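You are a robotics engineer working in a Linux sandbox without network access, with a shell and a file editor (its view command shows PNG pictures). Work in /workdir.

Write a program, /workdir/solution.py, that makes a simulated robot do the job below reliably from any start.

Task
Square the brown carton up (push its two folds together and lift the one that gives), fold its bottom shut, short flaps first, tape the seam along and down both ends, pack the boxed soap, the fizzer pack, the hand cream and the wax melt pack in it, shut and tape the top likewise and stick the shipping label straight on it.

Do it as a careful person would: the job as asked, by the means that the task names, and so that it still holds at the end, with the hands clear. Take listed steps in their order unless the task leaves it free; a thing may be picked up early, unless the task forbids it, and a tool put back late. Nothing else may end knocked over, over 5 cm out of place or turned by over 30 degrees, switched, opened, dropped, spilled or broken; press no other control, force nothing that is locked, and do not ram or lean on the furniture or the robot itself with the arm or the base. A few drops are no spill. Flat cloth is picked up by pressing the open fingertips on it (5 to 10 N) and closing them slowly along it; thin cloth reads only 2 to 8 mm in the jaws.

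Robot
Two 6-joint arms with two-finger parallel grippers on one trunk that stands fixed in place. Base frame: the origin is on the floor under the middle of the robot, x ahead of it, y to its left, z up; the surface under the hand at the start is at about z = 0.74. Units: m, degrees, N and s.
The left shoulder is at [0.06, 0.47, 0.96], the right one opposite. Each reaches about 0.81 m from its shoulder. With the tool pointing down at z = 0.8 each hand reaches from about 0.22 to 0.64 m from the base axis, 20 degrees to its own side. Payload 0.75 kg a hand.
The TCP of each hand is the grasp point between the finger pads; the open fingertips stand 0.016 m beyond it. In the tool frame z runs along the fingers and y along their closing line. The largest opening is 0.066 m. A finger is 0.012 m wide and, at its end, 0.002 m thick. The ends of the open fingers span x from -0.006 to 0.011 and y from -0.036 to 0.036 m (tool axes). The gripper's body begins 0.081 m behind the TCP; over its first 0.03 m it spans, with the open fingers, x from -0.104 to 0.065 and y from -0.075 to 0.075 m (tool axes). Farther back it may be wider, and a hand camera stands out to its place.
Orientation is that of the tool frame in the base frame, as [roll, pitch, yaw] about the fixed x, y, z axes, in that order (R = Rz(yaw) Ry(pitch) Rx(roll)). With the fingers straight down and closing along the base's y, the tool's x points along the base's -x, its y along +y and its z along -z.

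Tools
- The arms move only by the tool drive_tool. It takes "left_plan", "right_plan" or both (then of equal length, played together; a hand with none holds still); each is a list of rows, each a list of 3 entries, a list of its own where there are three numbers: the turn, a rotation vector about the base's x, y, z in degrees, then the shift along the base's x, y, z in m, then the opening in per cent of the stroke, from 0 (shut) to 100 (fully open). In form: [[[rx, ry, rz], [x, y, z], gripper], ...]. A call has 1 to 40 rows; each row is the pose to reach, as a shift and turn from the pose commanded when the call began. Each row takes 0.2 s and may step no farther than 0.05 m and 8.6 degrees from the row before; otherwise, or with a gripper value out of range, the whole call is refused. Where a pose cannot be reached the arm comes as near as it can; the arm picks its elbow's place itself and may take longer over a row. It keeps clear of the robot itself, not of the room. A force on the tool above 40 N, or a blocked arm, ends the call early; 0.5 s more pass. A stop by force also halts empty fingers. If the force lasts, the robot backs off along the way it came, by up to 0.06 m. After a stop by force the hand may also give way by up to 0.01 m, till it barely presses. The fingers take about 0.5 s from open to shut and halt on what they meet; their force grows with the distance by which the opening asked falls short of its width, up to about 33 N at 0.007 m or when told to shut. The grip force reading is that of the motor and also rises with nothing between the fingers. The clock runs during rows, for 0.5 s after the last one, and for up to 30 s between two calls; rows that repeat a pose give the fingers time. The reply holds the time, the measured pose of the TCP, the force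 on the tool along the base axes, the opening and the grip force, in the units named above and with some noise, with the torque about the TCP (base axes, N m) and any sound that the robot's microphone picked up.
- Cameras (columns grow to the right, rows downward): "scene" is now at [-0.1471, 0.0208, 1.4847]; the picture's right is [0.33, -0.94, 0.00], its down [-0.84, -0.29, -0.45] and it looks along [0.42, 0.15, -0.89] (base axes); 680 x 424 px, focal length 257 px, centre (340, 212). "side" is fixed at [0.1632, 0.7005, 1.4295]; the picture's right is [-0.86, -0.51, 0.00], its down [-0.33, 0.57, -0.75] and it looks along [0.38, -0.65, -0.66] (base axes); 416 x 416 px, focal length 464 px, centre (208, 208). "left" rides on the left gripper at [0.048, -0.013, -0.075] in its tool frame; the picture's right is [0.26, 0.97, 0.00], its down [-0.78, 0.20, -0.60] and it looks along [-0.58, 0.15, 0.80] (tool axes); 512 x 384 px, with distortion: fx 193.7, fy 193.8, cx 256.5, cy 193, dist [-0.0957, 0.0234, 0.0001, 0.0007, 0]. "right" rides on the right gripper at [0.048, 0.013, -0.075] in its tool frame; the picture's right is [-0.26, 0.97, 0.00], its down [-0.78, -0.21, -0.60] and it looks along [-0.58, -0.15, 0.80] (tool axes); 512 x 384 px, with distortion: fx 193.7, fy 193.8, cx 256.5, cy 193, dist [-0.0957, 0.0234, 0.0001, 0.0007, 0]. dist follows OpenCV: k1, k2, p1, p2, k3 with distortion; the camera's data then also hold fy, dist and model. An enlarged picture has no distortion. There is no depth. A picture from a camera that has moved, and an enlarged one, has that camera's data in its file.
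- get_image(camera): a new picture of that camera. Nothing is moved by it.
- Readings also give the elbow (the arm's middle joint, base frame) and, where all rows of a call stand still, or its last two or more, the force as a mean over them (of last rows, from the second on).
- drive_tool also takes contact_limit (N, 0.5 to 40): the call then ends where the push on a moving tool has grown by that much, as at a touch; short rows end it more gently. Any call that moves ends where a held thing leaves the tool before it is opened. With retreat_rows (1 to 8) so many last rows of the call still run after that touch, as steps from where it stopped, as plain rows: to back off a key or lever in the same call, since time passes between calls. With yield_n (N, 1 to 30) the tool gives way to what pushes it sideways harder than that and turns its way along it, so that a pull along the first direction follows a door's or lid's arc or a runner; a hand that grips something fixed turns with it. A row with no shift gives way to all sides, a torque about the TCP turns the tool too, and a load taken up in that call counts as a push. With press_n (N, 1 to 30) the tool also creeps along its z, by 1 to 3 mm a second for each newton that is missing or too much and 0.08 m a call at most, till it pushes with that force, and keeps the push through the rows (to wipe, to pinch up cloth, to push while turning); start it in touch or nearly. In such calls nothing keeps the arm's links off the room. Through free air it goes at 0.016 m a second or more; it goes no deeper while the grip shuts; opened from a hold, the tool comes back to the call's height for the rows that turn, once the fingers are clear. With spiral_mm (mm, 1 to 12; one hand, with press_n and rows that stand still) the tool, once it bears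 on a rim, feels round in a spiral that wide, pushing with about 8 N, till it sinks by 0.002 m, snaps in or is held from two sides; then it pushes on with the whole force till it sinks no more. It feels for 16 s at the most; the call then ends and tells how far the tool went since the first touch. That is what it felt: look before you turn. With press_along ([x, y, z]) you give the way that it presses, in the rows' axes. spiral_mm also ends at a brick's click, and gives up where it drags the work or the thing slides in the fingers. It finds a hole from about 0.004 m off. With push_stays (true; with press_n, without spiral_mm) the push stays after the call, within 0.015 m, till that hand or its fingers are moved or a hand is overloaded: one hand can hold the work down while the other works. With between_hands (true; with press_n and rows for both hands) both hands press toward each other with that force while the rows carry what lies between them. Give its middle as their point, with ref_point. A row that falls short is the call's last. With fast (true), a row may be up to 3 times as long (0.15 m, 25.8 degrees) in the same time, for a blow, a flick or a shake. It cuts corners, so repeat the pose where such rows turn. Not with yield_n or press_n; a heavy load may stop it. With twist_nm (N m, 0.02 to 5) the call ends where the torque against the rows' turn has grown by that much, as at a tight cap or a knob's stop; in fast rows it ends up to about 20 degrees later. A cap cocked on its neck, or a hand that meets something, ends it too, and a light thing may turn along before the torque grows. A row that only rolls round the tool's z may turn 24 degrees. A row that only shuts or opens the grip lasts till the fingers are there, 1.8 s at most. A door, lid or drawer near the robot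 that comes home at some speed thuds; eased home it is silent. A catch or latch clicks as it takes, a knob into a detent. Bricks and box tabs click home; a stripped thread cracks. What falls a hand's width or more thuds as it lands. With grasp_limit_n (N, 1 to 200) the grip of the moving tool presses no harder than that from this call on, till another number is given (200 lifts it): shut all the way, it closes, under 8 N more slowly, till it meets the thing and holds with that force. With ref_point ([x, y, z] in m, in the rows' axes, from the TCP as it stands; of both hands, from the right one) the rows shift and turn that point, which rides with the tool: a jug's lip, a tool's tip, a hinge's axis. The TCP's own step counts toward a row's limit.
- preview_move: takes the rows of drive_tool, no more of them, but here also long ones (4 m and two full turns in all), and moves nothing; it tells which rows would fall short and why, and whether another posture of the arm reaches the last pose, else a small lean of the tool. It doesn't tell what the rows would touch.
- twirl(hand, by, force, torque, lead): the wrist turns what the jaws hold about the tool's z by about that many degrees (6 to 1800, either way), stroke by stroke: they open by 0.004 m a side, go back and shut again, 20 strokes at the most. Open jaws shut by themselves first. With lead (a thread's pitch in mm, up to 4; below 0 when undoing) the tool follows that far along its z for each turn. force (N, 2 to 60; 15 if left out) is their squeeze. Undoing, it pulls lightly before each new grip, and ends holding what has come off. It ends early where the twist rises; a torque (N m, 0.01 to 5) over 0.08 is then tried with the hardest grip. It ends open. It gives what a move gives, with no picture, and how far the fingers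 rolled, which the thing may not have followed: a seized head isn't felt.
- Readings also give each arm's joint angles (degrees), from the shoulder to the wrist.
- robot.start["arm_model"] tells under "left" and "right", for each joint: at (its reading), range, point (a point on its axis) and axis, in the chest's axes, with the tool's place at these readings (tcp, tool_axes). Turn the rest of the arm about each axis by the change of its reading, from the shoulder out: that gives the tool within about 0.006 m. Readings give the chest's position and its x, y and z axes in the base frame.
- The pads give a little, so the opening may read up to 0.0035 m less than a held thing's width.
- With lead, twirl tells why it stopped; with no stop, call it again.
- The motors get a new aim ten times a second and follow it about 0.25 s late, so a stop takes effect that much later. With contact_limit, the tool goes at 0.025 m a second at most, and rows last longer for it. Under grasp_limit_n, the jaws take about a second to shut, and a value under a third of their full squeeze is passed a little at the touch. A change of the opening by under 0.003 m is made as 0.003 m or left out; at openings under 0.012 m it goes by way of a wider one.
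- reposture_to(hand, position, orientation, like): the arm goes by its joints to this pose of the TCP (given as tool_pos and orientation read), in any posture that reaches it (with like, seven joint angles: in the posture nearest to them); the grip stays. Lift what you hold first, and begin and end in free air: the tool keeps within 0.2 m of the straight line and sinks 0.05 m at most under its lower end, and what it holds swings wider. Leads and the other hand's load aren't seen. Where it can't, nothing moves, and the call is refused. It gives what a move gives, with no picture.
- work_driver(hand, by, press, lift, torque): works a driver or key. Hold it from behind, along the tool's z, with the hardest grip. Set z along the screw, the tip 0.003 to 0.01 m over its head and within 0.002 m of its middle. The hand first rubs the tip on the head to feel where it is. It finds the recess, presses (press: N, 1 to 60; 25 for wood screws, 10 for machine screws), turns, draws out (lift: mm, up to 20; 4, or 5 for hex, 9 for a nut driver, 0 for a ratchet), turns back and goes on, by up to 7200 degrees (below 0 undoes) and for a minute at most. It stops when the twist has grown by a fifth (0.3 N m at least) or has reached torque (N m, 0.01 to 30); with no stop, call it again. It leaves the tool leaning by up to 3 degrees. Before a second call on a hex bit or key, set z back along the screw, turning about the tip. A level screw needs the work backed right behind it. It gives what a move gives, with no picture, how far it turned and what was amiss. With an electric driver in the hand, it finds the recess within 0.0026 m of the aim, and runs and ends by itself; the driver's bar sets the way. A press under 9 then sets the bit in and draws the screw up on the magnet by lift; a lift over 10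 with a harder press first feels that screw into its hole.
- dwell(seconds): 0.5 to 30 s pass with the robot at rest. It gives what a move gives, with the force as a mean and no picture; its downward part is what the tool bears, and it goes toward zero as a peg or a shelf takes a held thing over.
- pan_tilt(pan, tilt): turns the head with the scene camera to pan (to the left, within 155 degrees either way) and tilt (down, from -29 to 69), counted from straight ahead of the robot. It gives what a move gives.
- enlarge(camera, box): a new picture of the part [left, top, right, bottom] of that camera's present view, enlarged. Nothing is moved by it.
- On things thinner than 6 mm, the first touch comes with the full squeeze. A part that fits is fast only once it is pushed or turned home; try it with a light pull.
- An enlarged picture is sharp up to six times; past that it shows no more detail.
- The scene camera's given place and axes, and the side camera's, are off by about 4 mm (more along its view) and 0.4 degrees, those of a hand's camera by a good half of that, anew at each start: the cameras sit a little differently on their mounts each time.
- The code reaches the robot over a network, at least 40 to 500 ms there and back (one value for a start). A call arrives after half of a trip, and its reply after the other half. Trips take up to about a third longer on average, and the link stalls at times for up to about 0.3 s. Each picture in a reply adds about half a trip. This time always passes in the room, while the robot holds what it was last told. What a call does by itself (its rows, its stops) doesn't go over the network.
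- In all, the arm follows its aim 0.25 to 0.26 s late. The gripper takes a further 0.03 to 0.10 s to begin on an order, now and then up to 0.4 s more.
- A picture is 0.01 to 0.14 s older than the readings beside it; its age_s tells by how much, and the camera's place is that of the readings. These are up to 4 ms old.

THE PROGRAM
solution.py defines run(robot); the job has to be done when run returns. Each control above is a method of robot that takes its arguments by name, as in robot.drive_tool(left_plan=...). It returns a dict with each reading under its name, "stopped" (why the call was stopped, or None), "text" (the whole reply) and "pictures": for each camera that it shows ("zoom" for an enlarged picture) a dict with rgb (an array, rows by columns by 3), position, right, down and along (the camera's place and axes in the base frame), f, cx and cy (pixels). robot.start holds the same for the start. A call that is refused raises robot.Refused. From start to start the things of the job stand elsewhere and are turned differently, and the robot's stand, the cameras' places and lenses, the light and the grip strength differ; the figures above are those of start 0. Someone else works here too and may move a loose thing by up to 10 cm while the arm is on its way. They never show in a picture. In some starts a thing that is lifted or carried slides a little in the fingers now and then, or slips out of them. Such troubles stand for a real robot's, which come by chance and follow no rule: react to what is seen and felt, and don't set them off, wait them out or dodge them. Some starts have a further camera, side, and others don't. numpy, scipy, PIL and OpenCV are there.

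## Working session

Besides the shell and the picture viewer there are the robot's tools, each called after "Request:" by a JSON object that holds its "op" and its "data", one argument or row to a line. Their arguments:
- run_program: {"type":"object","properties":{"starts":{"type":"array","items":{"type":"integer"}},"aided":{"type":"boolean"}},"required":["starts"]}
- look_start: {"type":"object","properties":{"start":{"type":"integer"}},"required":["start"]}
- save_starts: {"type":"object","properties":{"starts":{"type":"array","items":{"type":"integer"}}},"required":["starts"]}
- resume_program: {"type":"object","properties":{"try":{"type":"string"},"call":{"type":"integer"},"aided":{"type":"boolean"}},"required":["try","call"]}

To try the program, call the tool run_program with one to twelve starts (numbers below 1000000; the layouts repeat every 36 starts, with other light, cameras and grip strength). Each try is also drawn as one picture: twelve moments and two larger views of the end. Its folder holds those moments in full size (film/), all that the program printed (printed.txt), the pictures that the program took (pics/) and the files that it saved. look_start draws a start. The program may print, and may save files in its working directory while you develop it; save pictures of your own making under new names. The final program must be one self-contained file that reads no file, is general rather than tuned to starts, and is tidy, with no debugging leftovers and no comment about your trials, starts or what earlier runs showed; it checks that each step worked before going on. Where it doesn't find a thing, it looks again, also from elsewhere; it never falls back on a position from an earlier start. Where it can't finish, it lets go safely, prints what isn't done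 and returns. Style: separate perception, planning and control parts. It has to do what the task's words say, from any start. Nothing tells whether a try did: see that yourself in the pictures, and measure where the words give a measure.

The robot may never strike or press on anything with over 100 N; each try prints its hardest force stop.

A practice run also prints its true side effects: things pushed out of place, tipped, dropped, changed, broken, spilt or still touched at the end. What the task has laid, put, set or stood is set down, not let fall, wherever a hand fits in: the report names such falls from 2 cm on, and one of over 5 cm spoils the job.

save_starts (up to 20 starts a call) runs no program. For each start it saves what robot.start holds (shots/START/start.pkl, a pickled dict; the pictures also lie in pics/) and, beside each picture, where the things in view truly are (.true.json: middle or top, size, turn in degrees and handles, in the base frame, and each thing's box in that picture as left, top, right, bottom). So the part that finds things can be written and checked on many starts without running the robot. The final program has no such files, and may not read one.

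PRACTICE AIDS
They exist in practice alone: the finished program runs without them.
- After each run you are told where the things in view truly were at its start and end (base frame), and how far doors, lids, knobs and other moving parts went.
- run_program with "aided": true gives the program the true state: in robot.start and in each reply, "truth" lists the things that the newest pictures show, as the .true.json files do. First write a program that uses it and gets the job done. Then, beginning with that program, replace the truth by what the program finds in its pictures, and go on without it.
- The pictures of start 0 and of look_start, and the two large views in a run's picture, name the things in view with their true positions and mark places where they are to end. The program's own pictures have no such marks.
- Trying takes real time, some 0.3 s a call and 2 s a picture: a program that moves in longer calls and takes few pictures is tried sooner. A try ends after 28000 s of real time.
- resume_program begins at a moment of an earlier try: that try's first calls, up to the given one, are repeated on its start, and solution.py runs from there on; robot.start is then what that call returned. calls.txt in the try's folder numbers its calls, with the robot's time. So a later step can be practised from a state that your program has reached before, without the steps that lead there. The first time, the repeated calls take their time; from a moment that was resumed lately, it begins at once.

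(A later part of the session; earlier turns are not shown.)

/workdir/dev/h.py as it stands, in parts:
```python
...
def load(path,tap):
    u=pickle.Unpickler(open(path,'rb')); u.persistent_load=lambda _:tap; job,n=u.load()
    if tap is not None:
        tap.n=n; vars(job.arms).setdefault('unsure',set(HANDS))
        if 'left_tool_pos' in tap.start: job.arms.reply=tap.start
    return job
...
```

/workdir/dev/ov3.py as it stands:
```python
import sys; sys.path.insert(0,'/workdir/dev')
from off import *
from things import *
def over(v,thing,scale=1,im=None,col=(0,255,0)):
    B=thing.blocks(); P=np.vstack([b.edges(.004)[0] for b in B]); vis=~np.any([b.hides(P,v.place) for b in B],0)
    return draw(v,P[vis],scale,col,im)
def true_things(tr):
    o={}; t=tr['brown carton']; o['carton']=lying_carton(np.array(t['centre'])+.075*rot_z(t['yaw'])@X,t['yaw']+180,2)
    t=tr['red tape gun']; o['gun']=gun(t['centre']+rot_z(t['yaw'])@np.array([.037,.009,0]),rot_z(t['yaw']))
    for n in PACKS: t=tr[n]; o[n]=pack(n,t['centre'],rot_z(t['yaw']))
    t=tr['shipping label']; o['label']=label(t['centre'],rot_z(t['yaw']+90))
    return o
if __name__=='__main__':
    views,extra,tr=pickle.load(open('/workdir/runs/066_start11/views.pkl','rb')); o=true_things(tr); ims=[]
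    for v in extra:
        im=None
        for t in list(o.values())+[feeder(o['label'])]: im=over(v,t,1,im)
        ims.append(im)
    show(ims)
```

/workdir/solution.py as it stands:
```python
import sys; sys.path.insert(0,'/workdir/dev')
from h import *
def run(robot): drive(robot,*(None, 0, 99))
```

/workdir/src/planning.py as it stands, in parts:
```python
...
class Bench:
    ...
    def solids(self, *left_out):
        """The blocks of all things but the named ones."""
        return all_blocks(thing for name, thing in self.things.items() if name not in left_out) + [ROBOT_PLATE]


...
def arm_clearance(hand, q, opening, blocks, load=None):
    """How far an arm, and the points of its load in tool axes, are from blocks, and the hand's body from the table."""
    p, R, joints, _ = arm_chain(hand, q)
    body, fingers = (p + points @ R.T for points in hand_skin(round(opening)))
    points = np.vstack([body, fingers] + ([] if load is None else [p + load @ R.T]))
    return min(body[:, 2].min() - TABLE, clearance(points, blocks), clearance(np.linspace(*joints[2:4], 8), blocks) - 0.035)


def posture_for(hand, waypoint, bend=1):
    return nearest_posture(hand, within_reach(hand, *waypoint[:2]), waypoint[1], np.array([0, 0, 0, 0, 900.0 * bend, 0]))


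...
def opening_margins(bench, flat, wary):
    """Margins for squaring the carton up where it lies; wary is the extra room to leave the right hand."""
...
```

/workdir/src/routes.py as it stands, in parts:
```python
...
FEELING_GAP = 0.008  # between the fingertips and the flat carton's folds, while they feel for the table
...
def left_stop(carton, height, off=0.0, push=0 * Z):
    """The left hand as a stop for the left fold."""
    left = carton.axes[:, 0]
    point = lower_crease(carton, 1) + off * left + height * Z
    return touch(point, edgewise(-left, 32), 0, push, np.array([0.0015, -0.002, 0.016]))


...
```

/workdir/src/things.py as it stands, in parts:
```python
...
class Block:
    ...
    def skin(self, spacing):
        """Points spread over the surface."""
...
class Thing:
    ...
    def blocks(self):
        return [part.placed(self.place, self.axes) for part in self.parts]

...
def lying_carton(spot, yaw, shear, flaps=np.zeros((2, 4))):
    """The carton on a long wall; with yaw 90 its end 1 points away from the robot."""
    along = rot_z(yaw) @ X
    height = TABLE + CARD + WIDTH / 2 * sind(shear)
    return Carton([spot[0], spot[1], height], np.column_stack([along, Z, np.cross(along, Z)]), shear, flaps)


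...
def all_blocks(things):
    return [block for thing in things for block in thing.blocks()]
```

```bash
cd /workdir && cat src/routes.py; cat build.py
```

```text
from things import *

# ======================================================================
# Planning: the poses of the hands for each kind of work
#
# A waypoint is (position, axes, opening in per cent, push in N); a route is {hand: [waypoints]}.
# ======================================================================

TIP = np.array([0.0025, 0.0, 0.016])  # the end of the shut fingers, in tool axes
TIP_CORNER = np.array([0.011, 0.0, 0.016])
PAD = np.array([0.0025, 0.0, 0.009])
STROKE = 0.066
FEELING_GAP = 0.008  # between the fingertips and the flat carton's folds, while they feel for the table
HALF_LENGTH, HALF_WIDTH = LENGTH / 2 + CARD, WIDTH / 2 + CARD


def tilted(direction, tilt):
    """Fingers that lean from straight down toward a direction and close across it; the camera is behind."""
    return frame_zx(direction * sind(tilt) - Z * cosd(tilt), -direction * cosd(tilt) - Z * sind(tilt))


def edgewise(direction, tilt, camera_side=-X):
    """Fingers that lean toward a direction and close along it."""
    across = np.cross(direction, Z)
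    return frame_zx(direction * sind(tilt) - Z * cosd(tilt), across * np.sign(across @ camera_side))


def touch(point, axes, opening=0, push=0 * Z, tip=TIP):
    return point - axes @ tip, axes, opening, push


def raised(waypoint, shift, opening=None):
    return waypoint[0] + shift, waypoint[1], waypoint[2] if opening is None else opening, 0 * Z


def route_of(rows):
    """The route through rows {hand: waypoint}."""
    return {hand: [row[hand] for row in rows] for hand in rows[0]}


def between(first, second, part):
    """A thing part of its way from one pose on the table to another."""
    return first.shifted(part * (second.place - first.place), part * wrap(second.yaw - first.yaw))


def nearer(hand, thing, distance, swing=0.0):
    """A thing shifted toward the shoulder of a hand, or at an angle to that."""
    return thing.shifted(distance * rot_z(swing) @ unit(on_table(shoulder(hand)) - on_table(thing.place)), 0)


def dragged(start, goal, force, parts):
    """Poses and pushes with which a thing is pressed on and dragged over parts of its way from one pose to another."""
    way = goal.place - start.place
    return [(between(start, goal, part), force * (min(part * 3, 0.3) * way / max(norm(way), 0.02) - Z)) for part in parts]


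def dragging(item, height=0.0, push=0 * Z):
    """The left hand's fingertips on top of a pack, to drag it."""
    outward = on_table(item.place) - on_table(shoulder("left"))
    point = np.r_[item.place[:2], item.blocks()[0].skin(1)[:, 2].max() + height]
    return {"left": touch(point, tilted(unit(outward), np.interp(norm(outward), [0.55, 0.72, 0.75], [15, 46, 53])), 30, push, TIP_CORNER)}


def in_hand(thing, p, R):
    """A thing in the axes of a tool."""
    return thing.moved(R.T @ (thing.place - p), R.T @ thing.axes)


def on_table(point):
    return np.array([point[0], point[1], TABLE])


# ---- squaring the carton up

def sliding(flat, height=0.0, push=0 * Z, spots=None):
    """Both hands on top of the flat carton; a hand's spot is how far it is to its side of the middle, and ahead of that."""
    row = {}
    for hand, tilt, top in (("left", 10, 0.008), ("right", 25, 0.01)):
        outward, (aside, ahead) = SIDE[hand] * flat.axes[:, 0], spots[hand]
        point = on_table(flat.place) + aside * outward + ahead * flat.axes[:, 2] + (top + height) * Z
        row[hand] = touch(point, tilted(-outward, tilt), 0, push)
    return row


def lower_crease(carton, side):
    """The point of the table under the middle of the left (1) or right (-1) end of a lying carton's lower wall."""
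    return on_table(carton.place) + (side * LENGTH / 2 + WIDTH / 2 * cosd(carton.shear)) * carton.axes[:, 0]


def left_stop(carton, height, off=0.0, push=0 * Z):
    """The left hand as a stop for the left fold."""
    left = carton.axes[:, 0]
    point = lower_crease(carton, 1) + off * left + height * Z
    return touch(point, edgewise(-left, 32), 0, push, np.array([0.0015, -0.002, 0.016]))


def right_fold(carton, angle, height, off=0.0, push=0 * Z):
    """The right hand with its leading finger in the right fold, when the wall under that stands at an angle."""
    left = carton.axes[:, 0]
    point = lower_crease(carton, -1) + (WIDTH + off) * (sind(angle) * Z - cosd(angle) * left) + height * Z
    axes = edgewise(left, np.interp(angle, [20, 80, 135], [12, 22, 36]))
    return touch(point, axes, 100, push, np.array([0.0015, -STROKE / 2, 0.016]))


def beside_folds(flat, off, heights, push=0 * Z):
    return {"left": left_stop(flat, heights["left"], off, push), "right": right_fold(flat, 0, heights["right"], off, push)}


def opening(flat, floors, angle, force, lift):
    """The folds pushed together; floors is how much higher than TABLE each hand has felt the table."""
    left = flat.axes[:, 0]
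    diagonal = unit(WIDTH * sind(angle) * Z - (LENGTH + WIDTH * cosd(angle)) * left)
    return {"left": left_stop(flat, floors["left"] + 0.0005, push=force * (diagonal @ left) * left - 3 * Z),
            "right": right_fold(flat, angle, floors["right"] + 0.0028 + lift, push=-force * diagonal)}


def overfolding(tube, angle):
    """The right hand bending the opened carton past square, while it holds it down."""
    down, along = np.interp(angle, [80, 100, 115, 135], [13, 13, 9, 6]), np.interp(angle, [80, 100, 120, 135], [3, 2, 0, -1])
    return right_fold(tube, angle, CARD, push=along * tube.axes[:, 0] - down * Z)


# ---- turning the carton over

def rolled(lying, standing, angle, clear=0.0):
    """The carton on its way from lying to standing, as its near end is raised by an angle."""
    axes = rot_z(np.interp(angle, [35, 85], [lying.yaw, standing.yaw]) - 90) @ rot_y(angle) @ np.column_stack([Y, Z, X])
    place = lying.place + (standing.place - lying.place) * np.clip((angle - 20) / 70, 0, 1) + 0.015 * sind(2 * angle) * X
    place[2] = TABLE + clear + (standing.place[2] - TABLE) * sind(angle) + HALF_WIDTH * cosd(angle)
    return lying.moved(place, axes)


def rolling(lying, standing, angle, clear=0.0, back=0.0, opening=0):
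    """The right hand pinching the flap on top of the carton's near end."""
    carton = rolled(lying, standing, angle, clear)
    hinge = carton.at(np.array([0, HALF_WIDTH - CARD / 2, -LONG_HINGE]))
    left = carton.axes[:, 0]
    inward = turn(left, max(0, 12 - angle)) @ carton.axes[:, 2]
    fingers = cosd(25) * inward + sind(25) * left
    return hinge - 0.0635 * inward - back * fingers, frame_zx(fingers, -left), opening, 0 * Z


def tipped(standing, lying, carried, angle, clear):
    """The carton carried part of its way to where it is to lie, and tipped away from the robot by an angle."""
    carton = between(standing, lying, carried)
    height = TABLE + clear + (LONG_HINGE + FLAP) * cosd(angle) + HALF_WIDTH * sind(angle)
    return carton.moved(np.r_[carton.place[:2], height], turn(carton.axes[:, 0], angle) @ carton.axes)


def squeezing(carton, off=0.0, force=0.0):
    """Both hands square on the short walls of a carton that stands or is being tipped."""
    row, up = {}, carton.axes[:, 2]
    tilt = np.interp(up[2], [0.7, 1], [0, 8])
    for hand in HANDS:
        inward = -SIDE[hand] * carton.axes[:, 0]
        point = carton.at(np.array([0, 0.04, 0.032])) - (HALF_LENGTH + off) * inward
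        row[hand] = touch(point, frame_zx(inward * cosd(tilt) - up * sind(tilt), -up), 70, force * inward)
    return row


# ---- flaps

def on_flap(hinge, onward, angle, radius, off, force, axes):
    """A fingertip on the back of a flap that has been turned from upright toward a direction."""
    along, back = sind(angle) * onward + cosd(angle) * Z, sind(angle) * Z - cosd(angle) * onward
    return touch(hinge + radius * along + (0.003 + off) * back, axes, 0, -force * back)


def short_flaps(carton, angles, force=0.0, off=0.0, radius=None):
    """Each hand on the short flap of its side, at one angle for both or at an angle for each."""
    left, away, row = carton.axes[:, 0], -carton.axes[:, 1], {}
    for hand, angle in zip(HANDS, np.broadcast_to(angles, 2)):
        inward, tilt = -SIDE[hand] * left, np.interp(angle, [0, 90, 120, 140, 155], [27, 22, 18, 9, 1])
        axes = turn(left, -np.interp(angle, [0, 90], [5, 12])) @ edgewise(inward, tilt, -away)
        hinge = carton.place + SHORT_HINGE * Z + 0.022 * away - (HALF_LENGTH - CARD / 2) * inward
        row[hand] = on_flap(hinge, inward, angle, radius or np.interp(angle, [40, 110], [0.055, 0.042]), off, force, axes)
    return row


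def long_flaps(carton, angle, force=0.0, off=0.0, radius=0.055):
    left, away, row = carton.axes[:, 0], -carton.axes[:, 1], {}
    for hand in HANDS:
        inward = SIDE[hand] * away
        axes = turn(np.cross(inward, Z), np.interp(angle, [-70, 0, 90], [56, 25, 8])) @ tilted(-SIDE[hand] * left, 35)
        hinge = carton.place + LONG_HINGE * Z - (HALF_WIDTH - CARD / 2) * inward
        row[hand] = on_flap(hinge, inward, angle, radius, off, force, axes @ rot_z(180 * (hand == "left")))
    return row


def spreading(carton, angle, force=0.0, off=0.0, radius=0.055):
    """Both hands bending the long flaps outward."""
    left, away, row = carton.axes[:, 0], -carton.axes[:, 1], {}
    for hand in HANDS:
        outward = -SIDE[hand] * away
        axes = turn(np.cross(outward, Z), 5) @ tilted(-SIDE[hand] * left, np.interp(angle, [0, 60], [48, 30]))
        hinge = carton.place + LONG_HINGE * Z + (HALF_WIDTH - CARD / 2) * outward
        row[hand] = on_flap(hinge, outward, angle, radius, off, force, axes)
    return row


# ---- the tape gun

def at_knob(tool, stance, height=0.0, push=0 * Z, opening=0):
    """The right hand's fingertips at the knob on the gun's hub; stance is their bearing on the gun and their tilt."""
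    bearing, tilt = stance
    return touch(tool.at((HUB_TOP + height) * Z), tilted(tool.axes @ rot_z(bearing) @ X, tilt), opening, push, TIP_CORNER)


def behind_handle(tool, off, height=0.0, force=0.0):
    """The left hand's shut fingertips behind the end of the gun's handle."""
    point = tool.at(np.array([HANDLE_END - off, HANDLE_Y, height]))
    outward = unit(on_table(point) - on_table(shoulder("left")))
    return touch(point, tilted(rot_z(-10) @ outward, 50), 0, force * tool.axes[:, 0])


def gun_grasp(tool, tilt, opening=75):
    return tool.at(np.array([-0.085, HANDLE_Y, -0.002])), tool.axes @ tilted(X, tilt) @ rot_z(180), opening, 0 * Z


def seam_middle(carton):
    return carton.place + (LONG_HINGE + CARD / 2) * Z


def taping(carton, held, along, up, pitch, push=(0, 0), play=0, aside=0.0):
    """The left hand with the gun, whose pose in the hand is held; its roller is placed from the seam's middle.

    push is along the seam and upward; play is the side to which the load turns the gun in the fingers.
    """
    onward, left = carton.axes[:, 0], carton.axes[:, 1]
    nose = -cosd(pitch) * onward - sind(pitch) * Z
    axes = np.column_stack([nose, np.cross(left, nose), left]) @ held.axes.T
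    roller = seam_middle(carton) + along * onward + up * Z + aside * left
    return roller - axes @ held.at(ROLLER), turn(left, 5.5 * play) @ axes, 0, push[0] * onward + push[1] * Z


def holding_shut(carton, along, up, force=0.0, twist=0.0, aside=0.0):
    """The right hand's open fingers on both long flaps."""
    point = seam_middle(carton) + along * carton.axes[:, 0] + up * Z + aside * carton.axes[:, 1]
    return touch(point, rot_z(twist) @ tilted(carton.axes[:, 0], 35), 100, -force * Z, TIP_CORNER)


# ---- the packs and the label

def pack_grasp(item, across, sense, tilt, lean=0.0, twist=0.0):
    """The left hand's fingers round the top of a pack, closing along its axis number across."""
    size = 2 * item.parts[0].half
    along = sense * unit(np.cross(item.axes[:, across], Z))
    axes = rot_z(twist) @ turn(along, lean) @ tilted(along, tilt)
    point = item.place + (np.abs(item.axes[2]) @ size / 2 - 0.009) * Z - 0.008 * along
    return touch(point, axes, min(100, (size[across] + 0.018) / STROKE * 100), tip=PAD)


def gripped_width(held):
    return 2 * np.abs(held.axes[1]) @ held.parts[0].half


def releasing(held):
    """The opening that lets a held pack go."""
    return min(100, (2 * held.parts[0].half[np.abs(held.axes[1]).argmax()] + 0.012) / STROKE * 100)


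def drawn_up(grasp, distance):
    """A waypoint above a grasp, in the plane of the pads."""
    closing = grasp[1][:, 1]
    return raised(grasp, distance * unit(Z - closing[2] * closing))


LABEL_PINCH, LABEL_BEND = np.array([-0.049, -0.031, 0.0]), np.array([-0.025, 0.0, 0.0])


def label_hold(bearing):
    """How the label sits in fingers that pinch its near right corner from a bearing."""
    return in_hand(drooping_label(np.zeros(3), np.eye(3)), LABEL_PINCH, frame_zx(rot_z(bearing) @ X, -X))


def label_pinch(sheet, held, opening=0, back=0.0, peel=0.0):
    """The right hand's fingers above and below the label, whose near end they bend up by the angle peel."""
    bent = sheet.axes @ rot_y(peel)
    level = bent @ held.axes.T
    axes = turn(np.cross(bent[:, 2], level[:, 2]), 7) @ level
    return sheet.at(LABEL_BEND) - bent @ LABEL_BEND - level @ held.place - back * axes[:, 2], axes, opening, 0 * Z


def label_goal(carton):
    return label(seam_middle(carton) - 0.0375 * carton.axes[:, 1], carton.axes)


def label_pressing(sheet, along, up=0.0, force=0.0, aside=0.0):
    axes = tilted(-unit(sheet.axes[:, 0] + sheet.axes[:, 1]), 25)
    return touch(sheet.at(np.array([along, aside, up])), axes, 0, -force * Z, TIP_CORNER)
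"""concatenate src into one file, without the debugging lines"""
import re,sys,ast
ORDER='geometry control things vision fitting finding routes planning worker job'.split()
HEAD='''"""Squares a carton up, tapes its bottom, packs four things in it, tapes its top and labels it."""

import contextlib
import copy
import functools
import itertools

import cv2
import numpy as np
from scipy import sparse
from scipy.sparse.linalg import spsolve
from scipy.spatial import KDTree
from scipy.spatial.transform import Rotation
'''
out=[HEAD]
for m in ORDER:
    lines=[l for l in open(f'/workdir/src/{m}.py').read().split('\n') if not re.match(r'(import|from) ',l) and 'robot.say(' not in l and not l.endswith('# dev')]
    out.append('\n'.join(lines).strip('\n')+'\n')
text=out[0]+'\n'+'\n\n'.join(out[1:])
ast.parse(text)
open(sys.argv[1] if len(sys.argv)>1 else '/workdir/solution.py','w').write(text)
print(len(text.split('\n')),'lines')
```

```bash
cd /workdir && cat dev/p dev/t5.py dev/h.py; cat src/geometry.py | head -150
```

```text
#!/bin/bash
# run stdin as python with dev helpers
rm -f /tmp/a.png
( echo "import sys; sys.path[:0]=['/workdir/dev']; from v import *; from ed import sub,between as betw,stub,note"; cat ) | python -
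import sys,time; sys.path.insert(0,'/workdir/dev')
from ov3 import *
from planning import *
L=pickle.load(open('/workdir/dev/lay23.pkl','rb'))
f=lambda t:f'({t.place[0]:.3f},{t.place[1]:.3f},{t.yaw:.0f})'
for k in [int(a) for a in sys.argv[1:]] or range(23):
    o=dict(L[k]); clutter=o.pop('clutter'); b=Bench(o,o.pop('edge')); t0=time.time()
    flat,m=plan_opening(b); ground=b.solids('carton')[:-1]; fl=dict.fromkeys(HANDS,0.)
    F=b.things['feeder'].blocks()+b.things['label'].blocks(); B=all_blocks(b.things[n] for n in ('board',*PACKS)); 
    r=margin('right',[right_fold(flat,2,.0,.008)],F); r2=margin('right',[overfolding(tube_from(flat),135)],ground); l=margin('left',[left_stop(flat,.001,.012),left_stop(flat,.03,.012)],ground)
    print(f"{k:2} edge {b.edge:.3f} feeder{f(b.things['feeder'])} board{f(b.things['board'])} -> {f(flat)} m{m*1000:.0f} R{r*1000:.0f} R2 {r2*1000:.0f} L{l*1000:.0f} C{footprint_clearance(flat,B)*1000:.0f} {time.time()-t0:.0f}s",flush=True)
"""dev harness: counts calls, keeps the truth, saves the job between steps"""
import sys,os,pickle,io,time,json
sys.path.insert(0,'/workdir/src'); sys.path.insert(0,'/workdir/dev')
import numpy as np
np.set_printoptions(precision=3, suppress=True, linewidth=200)
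import worker,finding,fitting,planning
from worker import *
class Tap:
    def __init__(s,robot,n=0): s.r=robot; s.n=n; s.start=robot.start; s.Refused=robot.Refused; s.truth={}; s.fresh={}; s.note(robot.start); s.log=open('dev.log','a')
    def note(s,r):
        s.fresh={t['name']:t for t in r.get('truth') or []}; s.truth.update(s.fresh)
    def say(s,*a): print(f'[{s.n}]',*a,file=s.log,flush=True)
    def __getattr__(s,k):
        if k.startswith('__'): raise AttributeError(k)
        def f(**kw):
            s.n+=1; r=getattr(s.r,k)(**kw); s.note(r)
            if k not in('enlarge','get_image'):
                odd=[l[:260] for l in r['text'].split('\n') if l and not l.startswith(('clock','left_','right_','chest','head','left joints','right joints','stops so far'))]
                if odd: s.say(k,odd)
            return r
        return f
class P(pickle.Pickler):
    def persistent_id(s,o): return 'robot' if isinstance(o,Tap) else None
def save(job,name):
    with open(name+'.pkl','wb') as f: P(f).dump((job,job.robot.n))
    job.robot.say('SAVED',name)
def load(path,tap):
    u=pickle.Unpickler(open(path,'rb')); u.persistent_load=lambda _:tap; job,n=u.load()
    if tap is not None:
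        tap.n=n; vars(job.arms).setdefault('unsure',set(HANDS))
        if 'left_tool_pos' in tap.start: job.arms.reply=tap.start
    return job
def fmt(t): return f'({t.place[0]:.3f},{t.place[1]:.3f},{t.place[2]:.3f} y{t.yaw:.1f})'+(f' sh{t.shear:.0f} fl{t.flaps[1].round().astype(int).tolist()}' if isinstance(t,Carton) else '') if isinstance(t,Thing) else str(t)
def true_state(tap,name):
    T=tap.fresh
    if name=='carton':
        o=[f"{T['brown carton']['centre']} y{T['brown carton']['yaw']} t{T['brown carton']['tilt']}"] if 'brown carton' in T else []
        return ' '.join(o+sorted(''.join(w[:1] if i else w[:2] for i,w in enumerate(n.split()[2:]))+f"={t['now']:.0f}" for n,t in T.items() if 'now' in t and abs(t['now'])>.5 and 'back wall' not in n))
    t=T.get({'gun':'red tape gun','label':'shipping label'}.get(name,name))
    if not t: return ''
    c=np.array(t['centre'])+(rot_z(t['yaw'])@np.array([.037,.009,0]) if name=='gun' else 0)
    return f"{c} y{t['yaw']} t{t['tilt']}"
def instrument(tap):
    bf=finding.best_fit
    def best_fit(fits,least):
        r=bf(fits,least); tap.say('  fit',np.round(sorted([f[1] for f in fits])[::-1][:3],2),fmt(r)); return r
    ch=worker.checked
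    def checked(plan,what,*a):
        o=plan[0]; tap.say('  plan',what,round(plan[1]*1000),fmt(o) if isinstance(o,Thing) else ''); return ch(plan,what,*a)
    pt=planning.plan_transit
    def plan_transit(hand,*a):
        r=pt(hand,*a)
        if r[1]<0 or len(r[0])>1: tap.say('  transit',hand,len(r[0]),round(r[1]*1000))
        return r
    for m in list(sys.modules.values()):
        if getattr(m,'__file__','') and '/workdir/src' in str(m.__file__):
            for k,v in(('best_fit',best_fit),('checked',checked),('plan_transit',plan_transit)):
                if hasattr(m,k): setattr(m,k,v)
    pl=Arms.play; trace=open('trace.log','a')
    def play(s,paths,*a,**k):
        r=pl(s,paths,*a,**k); mm=lambda v:str((np.array(v)*1000).round(1).tolist()).replace(' ','')
        print(f'[{tap.n}]',*[f"{h[0].upper()} p{mm(s.pose(h)[0])} lag{mm(s.aimed(h)[0]-s.pose(h)[0])} push{s.push[h].round().astype(int).tolist()} F{s.force(h).round().astype(int).tolist()} w{s.width(h)*1000:.0f}".replace(', ',',') for h in paths],'|',true_state(tap,'carton'),file=trace,flush=True); return r
    Arms.play=play
    si=Worker.sight; os.makedirs('sg',exist_ok=True)
    def sight(s,view):
        r=si(s,view); v=copy.copy(view); v.rgb=cv2.imencode('.png',view.rgb)[1]
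        pickle.dump((v,s.cast[view.camera],r.screens,dict(s.things),dict(s.held),{h:s.arms.pose(h) for h in HANDS},dict(tap.truth),list(tap.fresh)),open(f'sg/{tap.n}.pkl','wb')); return r
    Worker.sight=sight
    tr=Worker.track
    def track(s,name,*h):
        r=tr(s,name,*h); tap.say(' track',name,f'{r*1000:.0f}',fmt(s.things[name]),'| true',true_state(tap,name)); return r
    Worker.track=track
    ck=Worker.check_hold
    def check_hold(s,hand,*a,**k):
        r=ck(s,hand,*a,**k); tap.say(' hold',s.held[hand][0],f'{r*1000:.0f}'); return r
    Worker.check_hold=check_hold
    sk=Worker.seek
    def seek(s,name,*a):
        r=sk(s,name,*a); tap.say(' seek',name,fmt(r),'| true',true_state(tap,name)); return r
    Worker.seek=seek
import traceback
def drive(robot,folder=None,first=0,last=99):
    """run steps first..last-1; with folder, resume from its state after step first-1"""
    import job as J
    tap=Tap(robot); instrument(tap)
    job=load(f'/workdir/runs/{folder}/s{first}.pkl',tap) if folder else J.Job(tap)
    if folder:
        for k,v in dict(attempt=0).items(): vars(job).setdefault(k,v)
    if folder and 'left_tool_pos' not in tap.start: job.wait(.5)
    for i,(name,step) in list(enumerate(job.steps()))[first:last]:
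        tap.say('==',i,name)
        try: ok=job.carry_out(name,step)
        except Exception as e:
            print('CRASH',traceback.format_exc(limit=-4)); ok=False
        if not ok: print('FAILED',i,name,'call',tap.n); tap.say('FAILED'); save(job,'failed'); return
        save(job,f's{i+1}')
    print('done',tap.n)
import copy

import numpy as np
from scipy.spatial.transform import Rotation

# ======================================================================
# Geometry and kinematics
# ======================================================================

X, Y, Z = np.eye(3)
HANDS = ("left", "right")
SIDE = {"left": 1, "right": -1}
JOINT_LOW = np.array([-175.0, -104.0, 2.0, -175.0, -105.0, -175.0])
JOINT_HIGH = np.array([175.0, 70.0, 178.0, 175.0, 126.0, 175.0])
UPPER_ARM = np.array([0.06, 0.0, 0.3])
FOREARM = 0.3
WRIST_TO_TCP = 0.2
REACH = 0.604  # of the wrist from the shoulder


class Failure(Exception):
    """A step of the job has not worked."""


class Slipped(Failure):
    """A held thing has left the fingers."""


class Spoilt(Failure):
    """A step has gone wrong in a way that trying again cannot mend."""


def unit(v):
    v = np.asarray(v, float)
    return v / np.linalg.norm(v)


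def norm(v):
    return float(np.linalg.norm(v))


def sind(a):
    return np.sin(np.radians(a))


def cosd(a):
    return np.cos(np.radians(a))


def wrap(angle, period=360.0):
    return (angle + period / 2) % period - period / 2


def heading(v):
    return float(np.degrees(np.arctan2(v[1], v[0])))


def rot_z(a):
    c, s = cosd(a), sind(a)
    return np.array([[c, -s, 0], [s, c, 0], [0, 0, 1.0]])


def rot_y(a):
    c, s = cosd(a), sind(a)
    return np.array([[c, 0, s], [0, 1.0, 0], [-s, 0, c]])


def turn(axis, angle=1.0):
    """Rotation by the rotation vector axis * angle, in degrees."""
    return Rotation.from_rotvec(np.radians(np.asarray(axis, float) * angle)).as_matrix()


def rotvec(R):
    return np.degrees(Rotation.from_matrix(R).as_rotvec())


def frame_zx(z, x):
    """Tool axes with the fingers along z and the camera on the side of x."""
    z = unit(z)
    x = unit(x - z * (x @ z))
    return np.column_stack([x, np.cross(z, x), z])


def shoulder(hand):
    return np.array([0.06, 0.47 * SIDE[hand], 0.96])


def arm_chain(hand, q):
    """Tool position and axes, and a point and the direction of each joint axis."""
    s = -SIDE[hand]
    upper = rot_z(s * q[0]) @ rot_y(q[1])
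    elbow = shoulder(hand) + upper @ UPPER_ARM
    fore = upper @ rot_y(q[2])
    wrist = elbow + fore[:, 2] * FOREARM
    hand_axes = fore @ rot_z(s * q[3]) @ rot_y(q[4])
    R = hand_axes @ rot_z(s * q[5])
    points = np.array([shoulder(hand), shoulder(hand), elbow, wrist, wrist, wrist])
    axes = np.array([s * Z, upper[:, 1], upper[:, 1], s * fore[:, 2], hand_axes[:, 1], s * R[:, 2]])
    return wrist + R[:, 2] * WRIST_TO_TCP, R, points, axes


def forward(hand, q):
    return arm_chain(hand, q)[:2]


def jacobian(hand, q, point=None):
    """Shift (m) of a point on the tool and its turn (rad) for a radian of each joint."""
    p, _, points, axes = arm_chain(hand, q)
    return np.vstack([np.cross(axes, (p if point is None else point) - points).T, axes.T])


def postures(hand, p, R):
    """The joint angles that reach a pose: one set for each bend of the wrist, or none."""
    s = -SIDE[hand]
    w = p - R[:, 2] * WRIST_TO_TCP - shoulder(hand)
    a, b, d = norm(UPPER_ARM), FOREARM, norm(w)
    if not 0.05 < d < a + b - 1e-4:
        return []
    waist = heading(w)
    lean = np.degrees(np.arctan2(np.hypot(w[0], w[1]), w[2]))
    q2 = lean - np.degrees(np.arccos((a * a + d * d - b * b) / (2 * a * d)) + np.arctan2(UPPER_ARM[0], UPPER_ARM[2]))
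    q3 = lean + np.degrees(np.arccos((b * b + d * d - a * a) / (2 * b * d))) - q2
    M = (rot_z(waist) @ rot_y(q2 + q3)).T @ R
    bend = np.degrees(np.arccos(np.clip(M[2, 2], -1, 1)))
    return [np.array([s * waist, q2, q3, s * heading(k * M[:, 2]), k * bend, s * heading(k * M[2] * [-1, 1, 0])])
            for k in (1, -1)]


def joint_margin(q):
    return float(min((q - JOINT_LOW).min(), (JOINT_HIGH - q).min()))


def within_reach(hand, p, R, spare=0.0):
    """A position drawn in toward the shoulder, by up to 3 cm, if the arm is too short for it."""
    wrist = p - WRIST_TO_TCP * R[:, 2] - shoulder(hand)
    return p - unit(wrist) * np.clip(norm(wrist) + spare - REACH, 0, 0.03)


def nearest_posture(hand, p, R, like):
    options = postures(hand, p, R)
    if not options:
        raise Failure(f"the {hand} hand cannot reach {np.round(p, 3)}")
    return min(options, key=lambda q: np.abs(q - like).sum())
```

```bash
cd /workdir && ls runs | tail -8; ls runs/091_start8 | head -20; dev/p <<'E'
from planning import *
job=load('/workdir/runs/091_start8/s1.pkl',None)
b=job.bench
for n,t in b.things.items(): print(n,fmt(t))
print(b.edge)
ground=b.solids('carton')[:-1]
for x in (.342,.357,.372,.39):
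  for yaw in (83,90,97):
    for y in (.06,.075,.09,.105,.12):
        flat=lying_carton(np.array([x,y]),yaw,2)
        w=left_stop(flat,.001,FEELING_GAP); q=posture_for('left',w)
        print(x,yaw,y,[round(m*1000) for m in opening_margins(b,flat,0)],q.round(), round(arm_clearance('left',q,0,ground)*1000), round(arm_clearance('left',q,0,b.things['unknown'].blocks())*1000))
E
```

```text
088_start9
089_start9
090_start6
090_start7
090_start9
091_start19
091_start7
091_start8
calls.txt
dev.log
failed.pkl
film
film.png
pics
printed.txt
s1.pkl
sg
solution.py
trace.log
carton (0.399,0.090,0.746 y89.8) sh2 fl[0, 0, 0, 0]
gun (0.643,-0.062,0.769 y-89.5)
label (0.376,-0.176,0.815 y0.0)
boxed soap (0.693,0.305,0.763 y3.2)
fizzer pack (0.589,0.299,0.767 y3.2)
hand cream (0.695,0.223,0.764 y3.2)
wax melt pack (0.590,0.219,0.761 y3.4)
board (0.642,0.261,0.744 y3.2)
feeder (0.376,-0.176,0.815 y0.0)
unknown (0.000,0.000,0.000 y0.0)
0.27600000000000013
0.342 83 0.06 [-1, 3, 11, -11, 19, 65] [ 18.  30. 123.  60.  37. -42.] 3 3
0.342 83 0.075 [-1, -6, -3, 3, 19, 67] [ 15.  29. 124.  60.  37. -44.] -6 -6
0.342 83 0.09 [-1, -6, -6, 18, 19, 69] [ 13.  29. 125.  59.  38. -45.] -6 -6
0.342 83 0.105 [0, -6, -6, 33, 19, 71] [ 10.  29. 126.  57.  39. -47.] -6 -6
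0.342 83 0.12 [2, -11, -9, 48, 19, 73] [  8.  29. 126.  56.  40. -48.] -11 -11
0.342 90 0.06 [-22, 25, 7, -1, 40, 81] [ 20.  27. 131.  73.  31. -47.] 25 25
0.342 90 0.075 [-22, 13, 19, 14, 40, 81] [ 17.  26. 132.  72.  32. -49.] 13 13
0.342 90 0.09 [-18, 1, 6, 29, 40, 81] [ 14.  26. 133.  70.  33. -51.] 1 1
0.342 90 0.105 [-5, -9, -3, 44, 40, 81] [ 11.  26. 134.  69.  34. -52.] -9 -9
0.342 90 0.12 [1, -19, -13, 59, 40, 81] [  8.  26. 134.  67.  35. -53.] -19 -19
0.342 97 0.06 [-34, 16, 7, 0, 27, 71] [ 23.  24. 139.  90.  27. -56.] 16 16
0.342 97 0.075 [-23, 4, 10, 14, 28, 71] [ 20.  24. 140.  88.  28. -57.] 4 4
0.342 97 0.09 [-16, -6, -2, 28, 28, 71] [ 17.  23. 141.  87.  29. -59.] -6 -6
0.342 97 0.105 [-5, -14, -11, 43, 28, 71] [ 13.  23. 141.  84.  30. -60.] -14 -14
0.342 97 0.12 [0, -15, -15, 57, 28, 71] [ 10.  23. 142.  82.  31. -61.] -15 -15
0.357 83 0.06 [-12, 2, 7, -9, 34, 50] [ 17.  31. 120.  58.  38. -39.] 2 2
0.357 83 0.075 [-12, -12, -5, 4, 34, 52] [ 15.  31. 121.  57.  39. -41.] -12 -12
0.357 83 0.09 [-11, -21, -18, 18, 34, 54] [ 12.  30. 122.  56.  39. -43.] -21 -21
0.357 83 0.105 [-6, -21, -21, 33, 34, 56] [ 10.  30. 122.  55.  40. -44.] -21 -21
0.357 83 0.12 [0, -21, -21, 44, 34, 58] [  7.  30. 123.  54.  41. -46.] -21 -21
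0.357 90 0.06 [-31, 18, 7, -1, 55, 66] [ 19.  28. 128.  69.  32. -44.] 18 18
0.357 90 0.075 [-24, 13, 18, 14, 55, 66] [ 16.  27. 129.  68.  33. -46.] 13 13
0.357 90 0.09 [-18, 1, 6, 29, 55, 66] [ 13.  27. 130.  67.  34. -47.] 1 1
0.357 90 0.105 [-5, -9, -3, 44, 55, 66] [ 11.  27. 131.  66.  35. -49.] -9 -9
0.357 90 0.12 [1, -19, -13, 59, 55, 66] [  8.  27. 131.  64.  36. -50.] -19 -19
0.357 97 0.06 [-35, 16, 7, -3, 42, 71] [ 22.  25. 136.  85.  28. -52.] 16 16
0.357 97 0.075 [-23, 4, 10, 12, 42, 71] [ 19.  25. 137.  84.  29. -53.] 4 4
0.357 97 0.09 [-19, -6, -2, 27, 42, 71] [ 16.  24. 138.  82.  30. -55.] -6 -6
0.357 97 0.105 [-6, -14, -11, 42, 42, 71] [ 13.  24. 138.  80.  30. -56.] -14 -14
0.357 97 0.12 [0, -21, -20, 56, 42, 71] [  9.  24. 139.  78.  31. -57.] -21 -21
0.372 83 0.06 [-23, 0, 7, -7, 49, 35] [ 16.  33. 117.  55.  39. -37.] 0 0
0.372 83 0.075 [-23, -14, -6, 6, 49, 37] [ 14.  32. 117.  55.  40. -39.] -14 -14
0.372 83 0.09 [-19, -27, -20, 21, 49, 39] [ 12.  32. 118.  54.  41. -40.] -27 -27
0.372 83 0.105 [-6, -36, -33, 30, 49, 41] [  9.  32. 119.  53.  41. -42.] -36 -36
0.372 83 0.12 [0, -36, -36, 29, 49, 43] [  7.  31. 119.  52.  42. -43.] -36 -36
0.372 90 0.06 [-36, 2, 7, -1, 70, 51] [ 18.  29. 125.  66.  34. -41.] 3 3
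0.372 90 0.075 [-24, 3, 2, 14, 70, 51] [ 15.  29. 126.  65.  34. -43.] 3 3
0.372 90 0.09 [-18, 1, 2, 29, 70, 51] [ 13.  28. 127.  64.  35. -44.] 1 1
0.372 90 0.105 [-5, -9, -3, 44, 70, 51] [ 10.  28. 127.  63.  36. -46.] -9 -9
0.372 90 0.12 [1, -19, -13, 49, 70, 51] [  7.  28. 128.  62.  37. -47.] -19 -19
0.372 97 0.06 [-36, 16, 7, -3, 56, 66] [ 20.  26. 133.  81.  28. -48.] 16 16
0.372 97 0.075 [-24, 4, 10, 9, 56, 64] [ 18.  26. 134.  79.  29. -49.] 4 4
0.372 97 0.09 [-19, -6, -2, 24, 56, 63] [ 15.  25. 135.  78.  30. -51.] -6 -6
0.372 97 0.105 [-6, -14, -11, 39, 56, 61] [ 12.  25. 135.  76.  31. -52.] -14 -14
0.372 97 0.12 [0, -21, -20, 54, 56, 59] [  9.  25. 136.  75.  32. -53.] -21 -21
0.39 83 0.06 [-36, -1, 7, -6, 67, 17] [ 16.  34. 112.  53.  41. -35.] -1 -1
0.39 83 0.075 [-24, -16, -8, 9, 67, 19] [ 13.  34. 113.  52.  42. -36.] -16 -16
0.39 83 0.09 [-19, -29, -21, 12, 67, 21] [ 11.  34. 114.  52.  42. -38.] -29 -29
0.39 83 0.105 [-6, -42, -35, 12, 67, 23] [  9.  33. 115.  51.  43. -39.] -42 -42
0.39 83 0.12 [0, -50, -45, 11, 67, 25] [  7.  33. 115.  50.  44. -41.] -50 -50
0.39 90 0.06 [-36, -1, 7, -1, 88, 33] [ 17.  31. 121.  62.  35. -38.] -1 -1
0.39 90 0.075 [-24, -15, -8, 14, 88, 33] [ 15.  30. 122.  62.  36. -39.] -15 -15
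0.39 90 0.09 [-18, -16, -15, 29, 88, 33] [ 12.  30. 123.  61.  36. -41.] -16 -16
0.39 90 0.105 [-5, -16, -16, 32, 88, 33] [ 10.  30. 123.  60.  37. -43.] -16 -16
0.39 90 0.12 [1, -19, -52, 31, 88, 33] [  7.  30. 124.  59.  38. -44.] -19 -19
0.39 97 0.06 [-36, 16, 7, -6, 74, 48] [ 19.  28. 129.  76.  29. -43.] 16 16
0.39 97 0.075 [-24, 4, 10, 9, 74, 46] [ 17.  27. 130.  75.  30. -45.] 4 4
0.39 97 0.09 [-19, -6, -2, 24, 74, 45] [ 14.  27. 131.  74.  31. -47.] -6 -6
0.39 97 0.105 [-6, -14, -11, 39, 74, 43] [ 11.  27. 132.  72.  32. -48.] -14 -14
0.39 97 0.12 [0, -21, -60, 45, 74, 41] [  8.  26. 132.  71.  33. -49.] -21 -21
```

```bash
cd /workdir && dev/p <<'E'
from planning import *
L=pickle.load(open('/workdir/dev/lay23.pkl','rb'))
for k in range(23):
    c=L[k]['clutter']
    if k==0: print(type(c), len(c), type(c[0]))
    bl=c if isinstance(c[0],Block) else all_blocks(c)
    out=[]
    for b in bl:
        s=b.skin(.01)
        if s[:,0].min()<.52 and s[:,1].min()<.56: out.append(f"x{s[:,0].min():.2f}-{s[:,0].max():.2f} y{s[:,1].min():.2f}-{s[:,1].max():.2f} z{s[:,2].max():.2f}")
    print(k,out)
E
sed -n 1,112p src/finding.py
```

```text
from fitting import *

# ======================================================================
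# Perception: finding the things of the job
# ======================================================================

CARTON_SEEN, THING_SEEN = 0.14, 0.55  # the least support for a fit
CARTON_CLEAR = 0.24  # the support at which no other states need be tried
PACK_ATTITUDES = [np.eye(3), turn(X, 90), turn(Y, 90)]


def best_fit(fits, least):
    """The thing of the fit (thing, support) with the most support, or None if that is too little."""
    thing, support = max(fits, key=lambda fit: fit[1], default=(None, 0))
    return thing if support >= least else None


def find_flat_carton(sights, others):
    return best_fit([search(sights, lying_carton((0.37, 0.05), 90, 2), 0.2, 40, others, keep=6)], CARTON_SEEN)


def find_carton(sights, others, guesses, shears=()):
    """The carton, in one of the guessed states and not far from the guessed place; its shear is the best of those given."""
    def fit(guess, reach, swing):
        carton, support = search(sights, guess, reach, swing, others)
        if len(shears):
            carton, support = refine(sights, fit_shear(sights, carton, others, shears), others)
        return carton, support - 0.2 * norm(carton.place - guess.place)

    fits = [fit(guess, *scope) for guess in guesses for scope in ((0.015, 6), (0.12, 24))]
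    if max(support for _, support in fits) < CARTON_CLEAR:
        fits += [fit(guess.changed(shear), 0.12, 24) for guess in guesses for shear in shears[::5]]
    return best_fit(fits, CARTON_SEEN)


def fit_gun(sights, guess, others):
    """The gun whose roll is near that of the guess, wherever its handle points, with its support."""
    roll, _ = search(sights, Thing(ROLL, guess.place, guess.axes), 0.02, 0, others, keep=1)

    def shown(angle):
        match = Match(sights, Thing(HANDLE + NOSE, roll.place, rot_z(angle) @ guess.axes), roll.blocks() + others, 0.012)
        return (match.colour_support()[0] - 0.2) * match.colour_count - 0.03 * abs(angle)

    return search(sights, gun(roll.place, rot_z(max(range(-180, 180, 5), key=shown)) @ guess.axes), 0.006, 8, others, keep=1)


def find_gun(sights, others):
    hubs = blobs(sights[0], "red", GUN_HEIGHT + HUB_TOP, 0.0008)[:4]
    return best_fit([fit_gun(sights, gun(hub - HUB_TOP * Z, rot_z(-90)), others) for hub in hubs], THING_SEEN)


def find_label(sights, others):
    spots = blobs(sights[0], "white", FEEDER_TOP, 0.002)[:4]
    return best_fit([search(sights, label(spot, np.eye(3)), 0.035, 90, others, keep=2) for spot in spots], THING_SEEN)


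def find_pack(name, sights, others, floor_at, attitudes=PACK_ATTITUDES[:1]):
    """A pack that rests, in one of the attitudes, at the height floor_at(place)."""
    fits = []
    for axes in attitudes:
        height = np.abs(axes[2]) @ PACKS[name]
        for spot in blobs(sights[0], name, TABLE + BOARD / 2 + 0.7 * height, 0.0005)[:3]:
            fits.append(search(sights, pack(name, np.r_[spot[:2], floor_at(spot) + height / 2], axes), 0.016, 90, others))
    return best_fit(fits, THING_SEEN)


def find_bench_edge(sight):
    """How far ahead the bench top begins, or at least is seen to."""
    x, y = np.meshgrid(np.arange(0.15, 0.33, 0.002), np.linspace(-0.1, 0.25, 30))
    level = np.median(sight.view.sample(np.dstack([x, y, np.full_like(x, TABLE)]))[..., 0], 0)
    return float(x[0, level < 0.7 * np.median(level[-15:])].max(initial=0.15))


def fit_angle(sights, make, angles, others):
    """The angle for which the thing make(angle) fits best."""
    def score(angle, blur):
        match = Match(sights, make(angle), others)
        return (match.edge_support(blur=blur)[0] - CARTON_SEEN) * match.count

    rough = max(angles, key=lambda angle: score(angle, 0.002))
    return float(max(rough + np.arange(-2, 2.1, 1.0), key=lambda angle: score(angle, 0.001)))


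def fit_shear(sights, carton, others, angles):
    return carton.changed(shear=fit_angle(sights, carton.changed, angles, others))


def fit_flaps(sights, carton, others, walls, angles):
    """The carton with the upper flaps of a pair of walls as the sights show them: both at one angle, then each near that."""
    def with_flaps(chosen, angle):
        flaps = carton.flaps.copy()
        flaps[1, list(chosen)] = angle
        return carton.changed(flaps=flaps)

    common = fit_angle(sights, lambda angle: with_flaps(walls, angle), angles, others)
    carton = with_flaps(walls, common)
    for wall in walls:
        carton = with_flaps([wall], fit_angle(sights, lambda angle: with_flaps([wall], angle), common + grid(21, 3), others))
    return carton


def tape_cover(sights, carton, others):
    """How much of the near wall's, the top's and the far wall's stretch of the seam shows tape; nan where unseen."""
    top, end = LONG_HINGE + CARD / 2 + 0.001, LENGTH / 2 + CARD + 0.001
    down, along = top - np.linspace(0.008, 0.034, 14), np.linspace(-0.105, 0.105, 43)
    cover = []
    for x, z in ((-end, down), (along, top), (end, down)):
        points = carton.place + np.vstack([np.column_stack(np.broadcast_arrays(x, y, z)) for y in (-0.008, 0.008)]) @ carton.axes.T
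        shown = np.array([sight.shown(points, carton.blocks() + others) for sight in sights])
        taped = np.array([sight.read("tape", points, np.zeros((1, 3)), 0.001)[0] > 0.5 for sight in sights])
        cover.append((shown & taped).any(0).sum() / shown.any(0).sum() if shown.any(0).sum() > 8 else np.nan)
    return np.array(cover)Traceback (most recent call last):
  File "<stdin>", line 6, in <module>
IndexError: list index out of range
```

```bash
cd /workdir && dev/p <<'E'
from planning import *
L=pickle.load(open('/workdir/dev/lay23.pkl','rb'))
for k in range(23):
    c=L[k]['clutter']
    bl=[x for x in c if isinstance(x,Block)]+all_blocks([x for x in c if not isinstance(x,Block)])
    out=[]
    for b in bl:
        s=b.skin(.01)
        if s[:,0].min()<.54 and s[:,1].min()<.58: out.append(f"x{s[:,0].min():.2f}-{s[:,0].max():.2f} y{s[:,1].min():.2f}-{s[:,1].max():.2f} z{s[:,2].max():.2f}")
    print(k,len(bl),out)
E
cat src/fitting.py | sed -n 1,75p; grep -n "def hand_parts" -A22 src/things.py
```

```text
0 0 []
1 1 ['x0.52-0.56 y0.50-0.55 z0.82']
2 3 ['x0.47-0.51 y0.50-0.55 z0.82']
3 0 []
4 3 ['x0.42-0.46 y0.45-0.50 z0.82', 'x0.51-0.51 y0.45-0.49 z0.82']
5 3 ['x0.47-0.51 y0.40-0.45 z0.82']
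6 1 ['x0.52-0.56 y0.50-0.55 z0.82']
7 1 ['x0.42-0.46 y0.55-0.60 z0.82']
8 0 []
9 0 []
10 0 []
11 2 ['x0.52-0.56 y0.45-0.50 z0.82']
12 0 []
13 0 []
14 1 ['x0.47-0.51 y0.40-0.45 z0.82']
15 2 []
16 6 ['x0.47-0.51 y0.40-0.45 z0.82', 'x0.52-0.62 y0.48-0.58 z0.81', 'x0.47-0.73 y0.38-0.58 z0.78']
17 1 ['x0.52-0.56 y0.45-0.50 z0.82']
18 4 ['x0.47-0.51 y0.45-0.50 z0.82']
19 1 ['x0.42-0.46 y0.40-0.45 z0.82']
20 0 []
21 1 ['x0.52-0.56 y0.55-0.60 z0.82']
22 2 ['x0.42-0.46 y0.40-0.45 z0.82', 'x0.51-0.51 y0.40-0.44 z0.82']
from vision import *
from things import *

# ======================================================================
# Perception: fitting the shapes of things to pictures
# ======================================================================

COLOURS = {  # a hue as seen from that of the bench: its direction, the tolerance of that, its least and greatest distance
    "boxed soap": (-94, 14, 0.35, 3), "fizzer pack": (139, 15, 0.55, 3), "hand cream": (50, 15, 0.4, 3),
    "wax melt pack": (82, 16, 0.5, 3), "red": (7, 19, 0.45, 3), "tape": (-65, 16, 0.17, 3), "white": (127, 24, 0.22, 0.56)}
FAINT = 0.012  # slope of the logarithm of brightness below which an edge fades out


def shades(rgb):
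    """Logarithms of red and of blue against green, and of green."""
    level = np.log(np.asarray(rgb, np.float32) + 8)
    return np.concatenate([level[..., ::2] - level[..., 1:2], level[..., 1:2]], -1)


def bench_shade(views):
    """The shade of the bench top, which tells a camera's colour cast and exposure."""
    x, y = np.meshgrid(np.linspace(0.3, 0.65, 40), np.linspace(-0.15, 0.3, 40))
    points = np.dstack([x, y, np.full_like(x, TABLE)])
    colours = np.vstack([view.sample(points)[view.inside(view.project(points))] for view in views])
    return np.median(shades(colours[colours.max(1) > 60]), 0)


def blurred(image, sigma):
    return cv2.GaussianBlur(image, (0, 0), sigma) if sigma > 0.4 else image


class Sight:
    """What a picture shows of edges and colours; screens are the blocks of the arms in front of its camera."""

    def __init__(self, view, cast, screens=()):
        self.view, self.screens, self.cache = view, list(screens), {}
        smooth = blurred(view.rgb.astype(np.float32), 0.7)
        shade = shades(smooth) - cast
        hue = shade[..., :2] @ [1, 1j]
        self.hue, self.tint, self.light = np.degrees(np.angle(hue)), np.abs(hue), shade[..., 2]
        self.clear = np.ones(smooth.shape[:2], np.float32)
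        if view.camera in HANDS:
            dark = cv2.morphologyEx((view.rgb.max(2) < 60).astype(np.uint8), cv2.MORPH_OPEN, np.ones((9, 9)))
            self.clear -= cv2.dilate(dark, np.ones((7, 7)))
        gx, gy = (cv2.Scharr(np.log(smooth + 20), -1, *order, scale=1 / 32) for order in ((1, 0), (0, 1)))
        xx, yy, xy = (gx * gx).mean(2), (gy * gy).mean(2), (gx * gy).mean(2)
        self.slopes = np.dstack([xx - yy, 2 * xy]) * (self.clear / (2 * blurred(xx + yy, 2.0) + FAINT ** 2))[..., None]

    def field(self, colour, blur):
        """A colour's mask, or without a colour the edges as vectors of twice their angle, blurred by some pixels."""
        sigma = 2 ** (np.round(2 * np.log2(max(blur, 0.3))) / 2)
        if (colour, sigma) not in self.cache:
            if colour is None:
                image = (blurred(self.slopes, sigma) - blurred(self.slopes, 3 * sigma + 6)) * np.hypot(1, sigma / 1.5)
            else:
                direction, tolerance, least, most = COLOURS[colour]
                mask = (np.abs(wrap(self.hue - direction)) < tolerance) & (self.tint > least) & (self.tint < most)
                if colour == "white":
                    mask &= self.light > 0.05
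                image = blurred(mask * self.clear, sigma)
            self.cache[colour, sigma] = image.astype(np.float32)
        return self.cache[colour, sigma]

    def shown(self, points, blocks):
        """Which points are in the picture and hidden by none of the blocks."""
        pixels = self.view.project(points)
        shown = self.view.inside(pixels, 2)
        shown[shown] = self.clear[tuple(pixels[shown].astype(int).T[::-1])] > 0
        for block in blocks + self.screens:
            shown[shown] = ~block.hides(points[shown], self.view.place)
        return shown

    def read(self, colour, points, shifts, blur):
        """A field's values at the points, for each of the shifts; the blur is in metres."""
        own = ((points - self.view.place) @ self.view.axes).astype(np.float32)
203:def hand_parts(width):
204-    """The gripper in its tool frame: the body, then the fingers."""
205-    body = [span((-0.024, 0.017), (-0.077, 0.077), (-0.1, -0.077)), span((0, 0.065), (-0.022, 0.022), (-0.1, -0.07)),
206-            span((-0.105, 0), (-0.028, 0.028), (-0.14, -0.095)), cylinder((0, 0), 0.035, -0.235, -0.1)]
207-    fingers = [span(x, sorted([side * width / 2, side * (width / 2 + thick)]), z) for side in (1, -1)
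208-               for x, thick, z in (((-0.008, 0.013), 0.005, (-0.005, 0.016)), ((-0.016, 0.019), 0.013, (-0.035, -0.005)),
209-                                   ((-0.022, 0.024), 0.02, (-0.055, -0.035)), ((-0.027, 0.028), 0.027, (-0.077, -0.055)))]
210-    return body, fingers
211-
212-
213-def limb(start, end, radius):
214-    return Block((start + end) / 2, (2 * radius, 2 * radius, norm(end - start) + radius),
215-                 frame_zx(end - start, np.cross(end - start, Z)), is_round=True)
216-
217-
218-def arm_blocks(hand, q, width):
219-    p, R, joints, _ = arm_chain(hand, q)
220-    return ([part.placed(p, R) for parts in hand_parts(width) for part in parts]
221-            + [limb(joints[2], joints[3], 0.035), limb(joints[1], joints[2], 0.04)])
222-
223-
224-ROBOT_PLATE = span((-0.2, 0.178), (-0.56, 0.56), (0.775, 0.835))
225-
```

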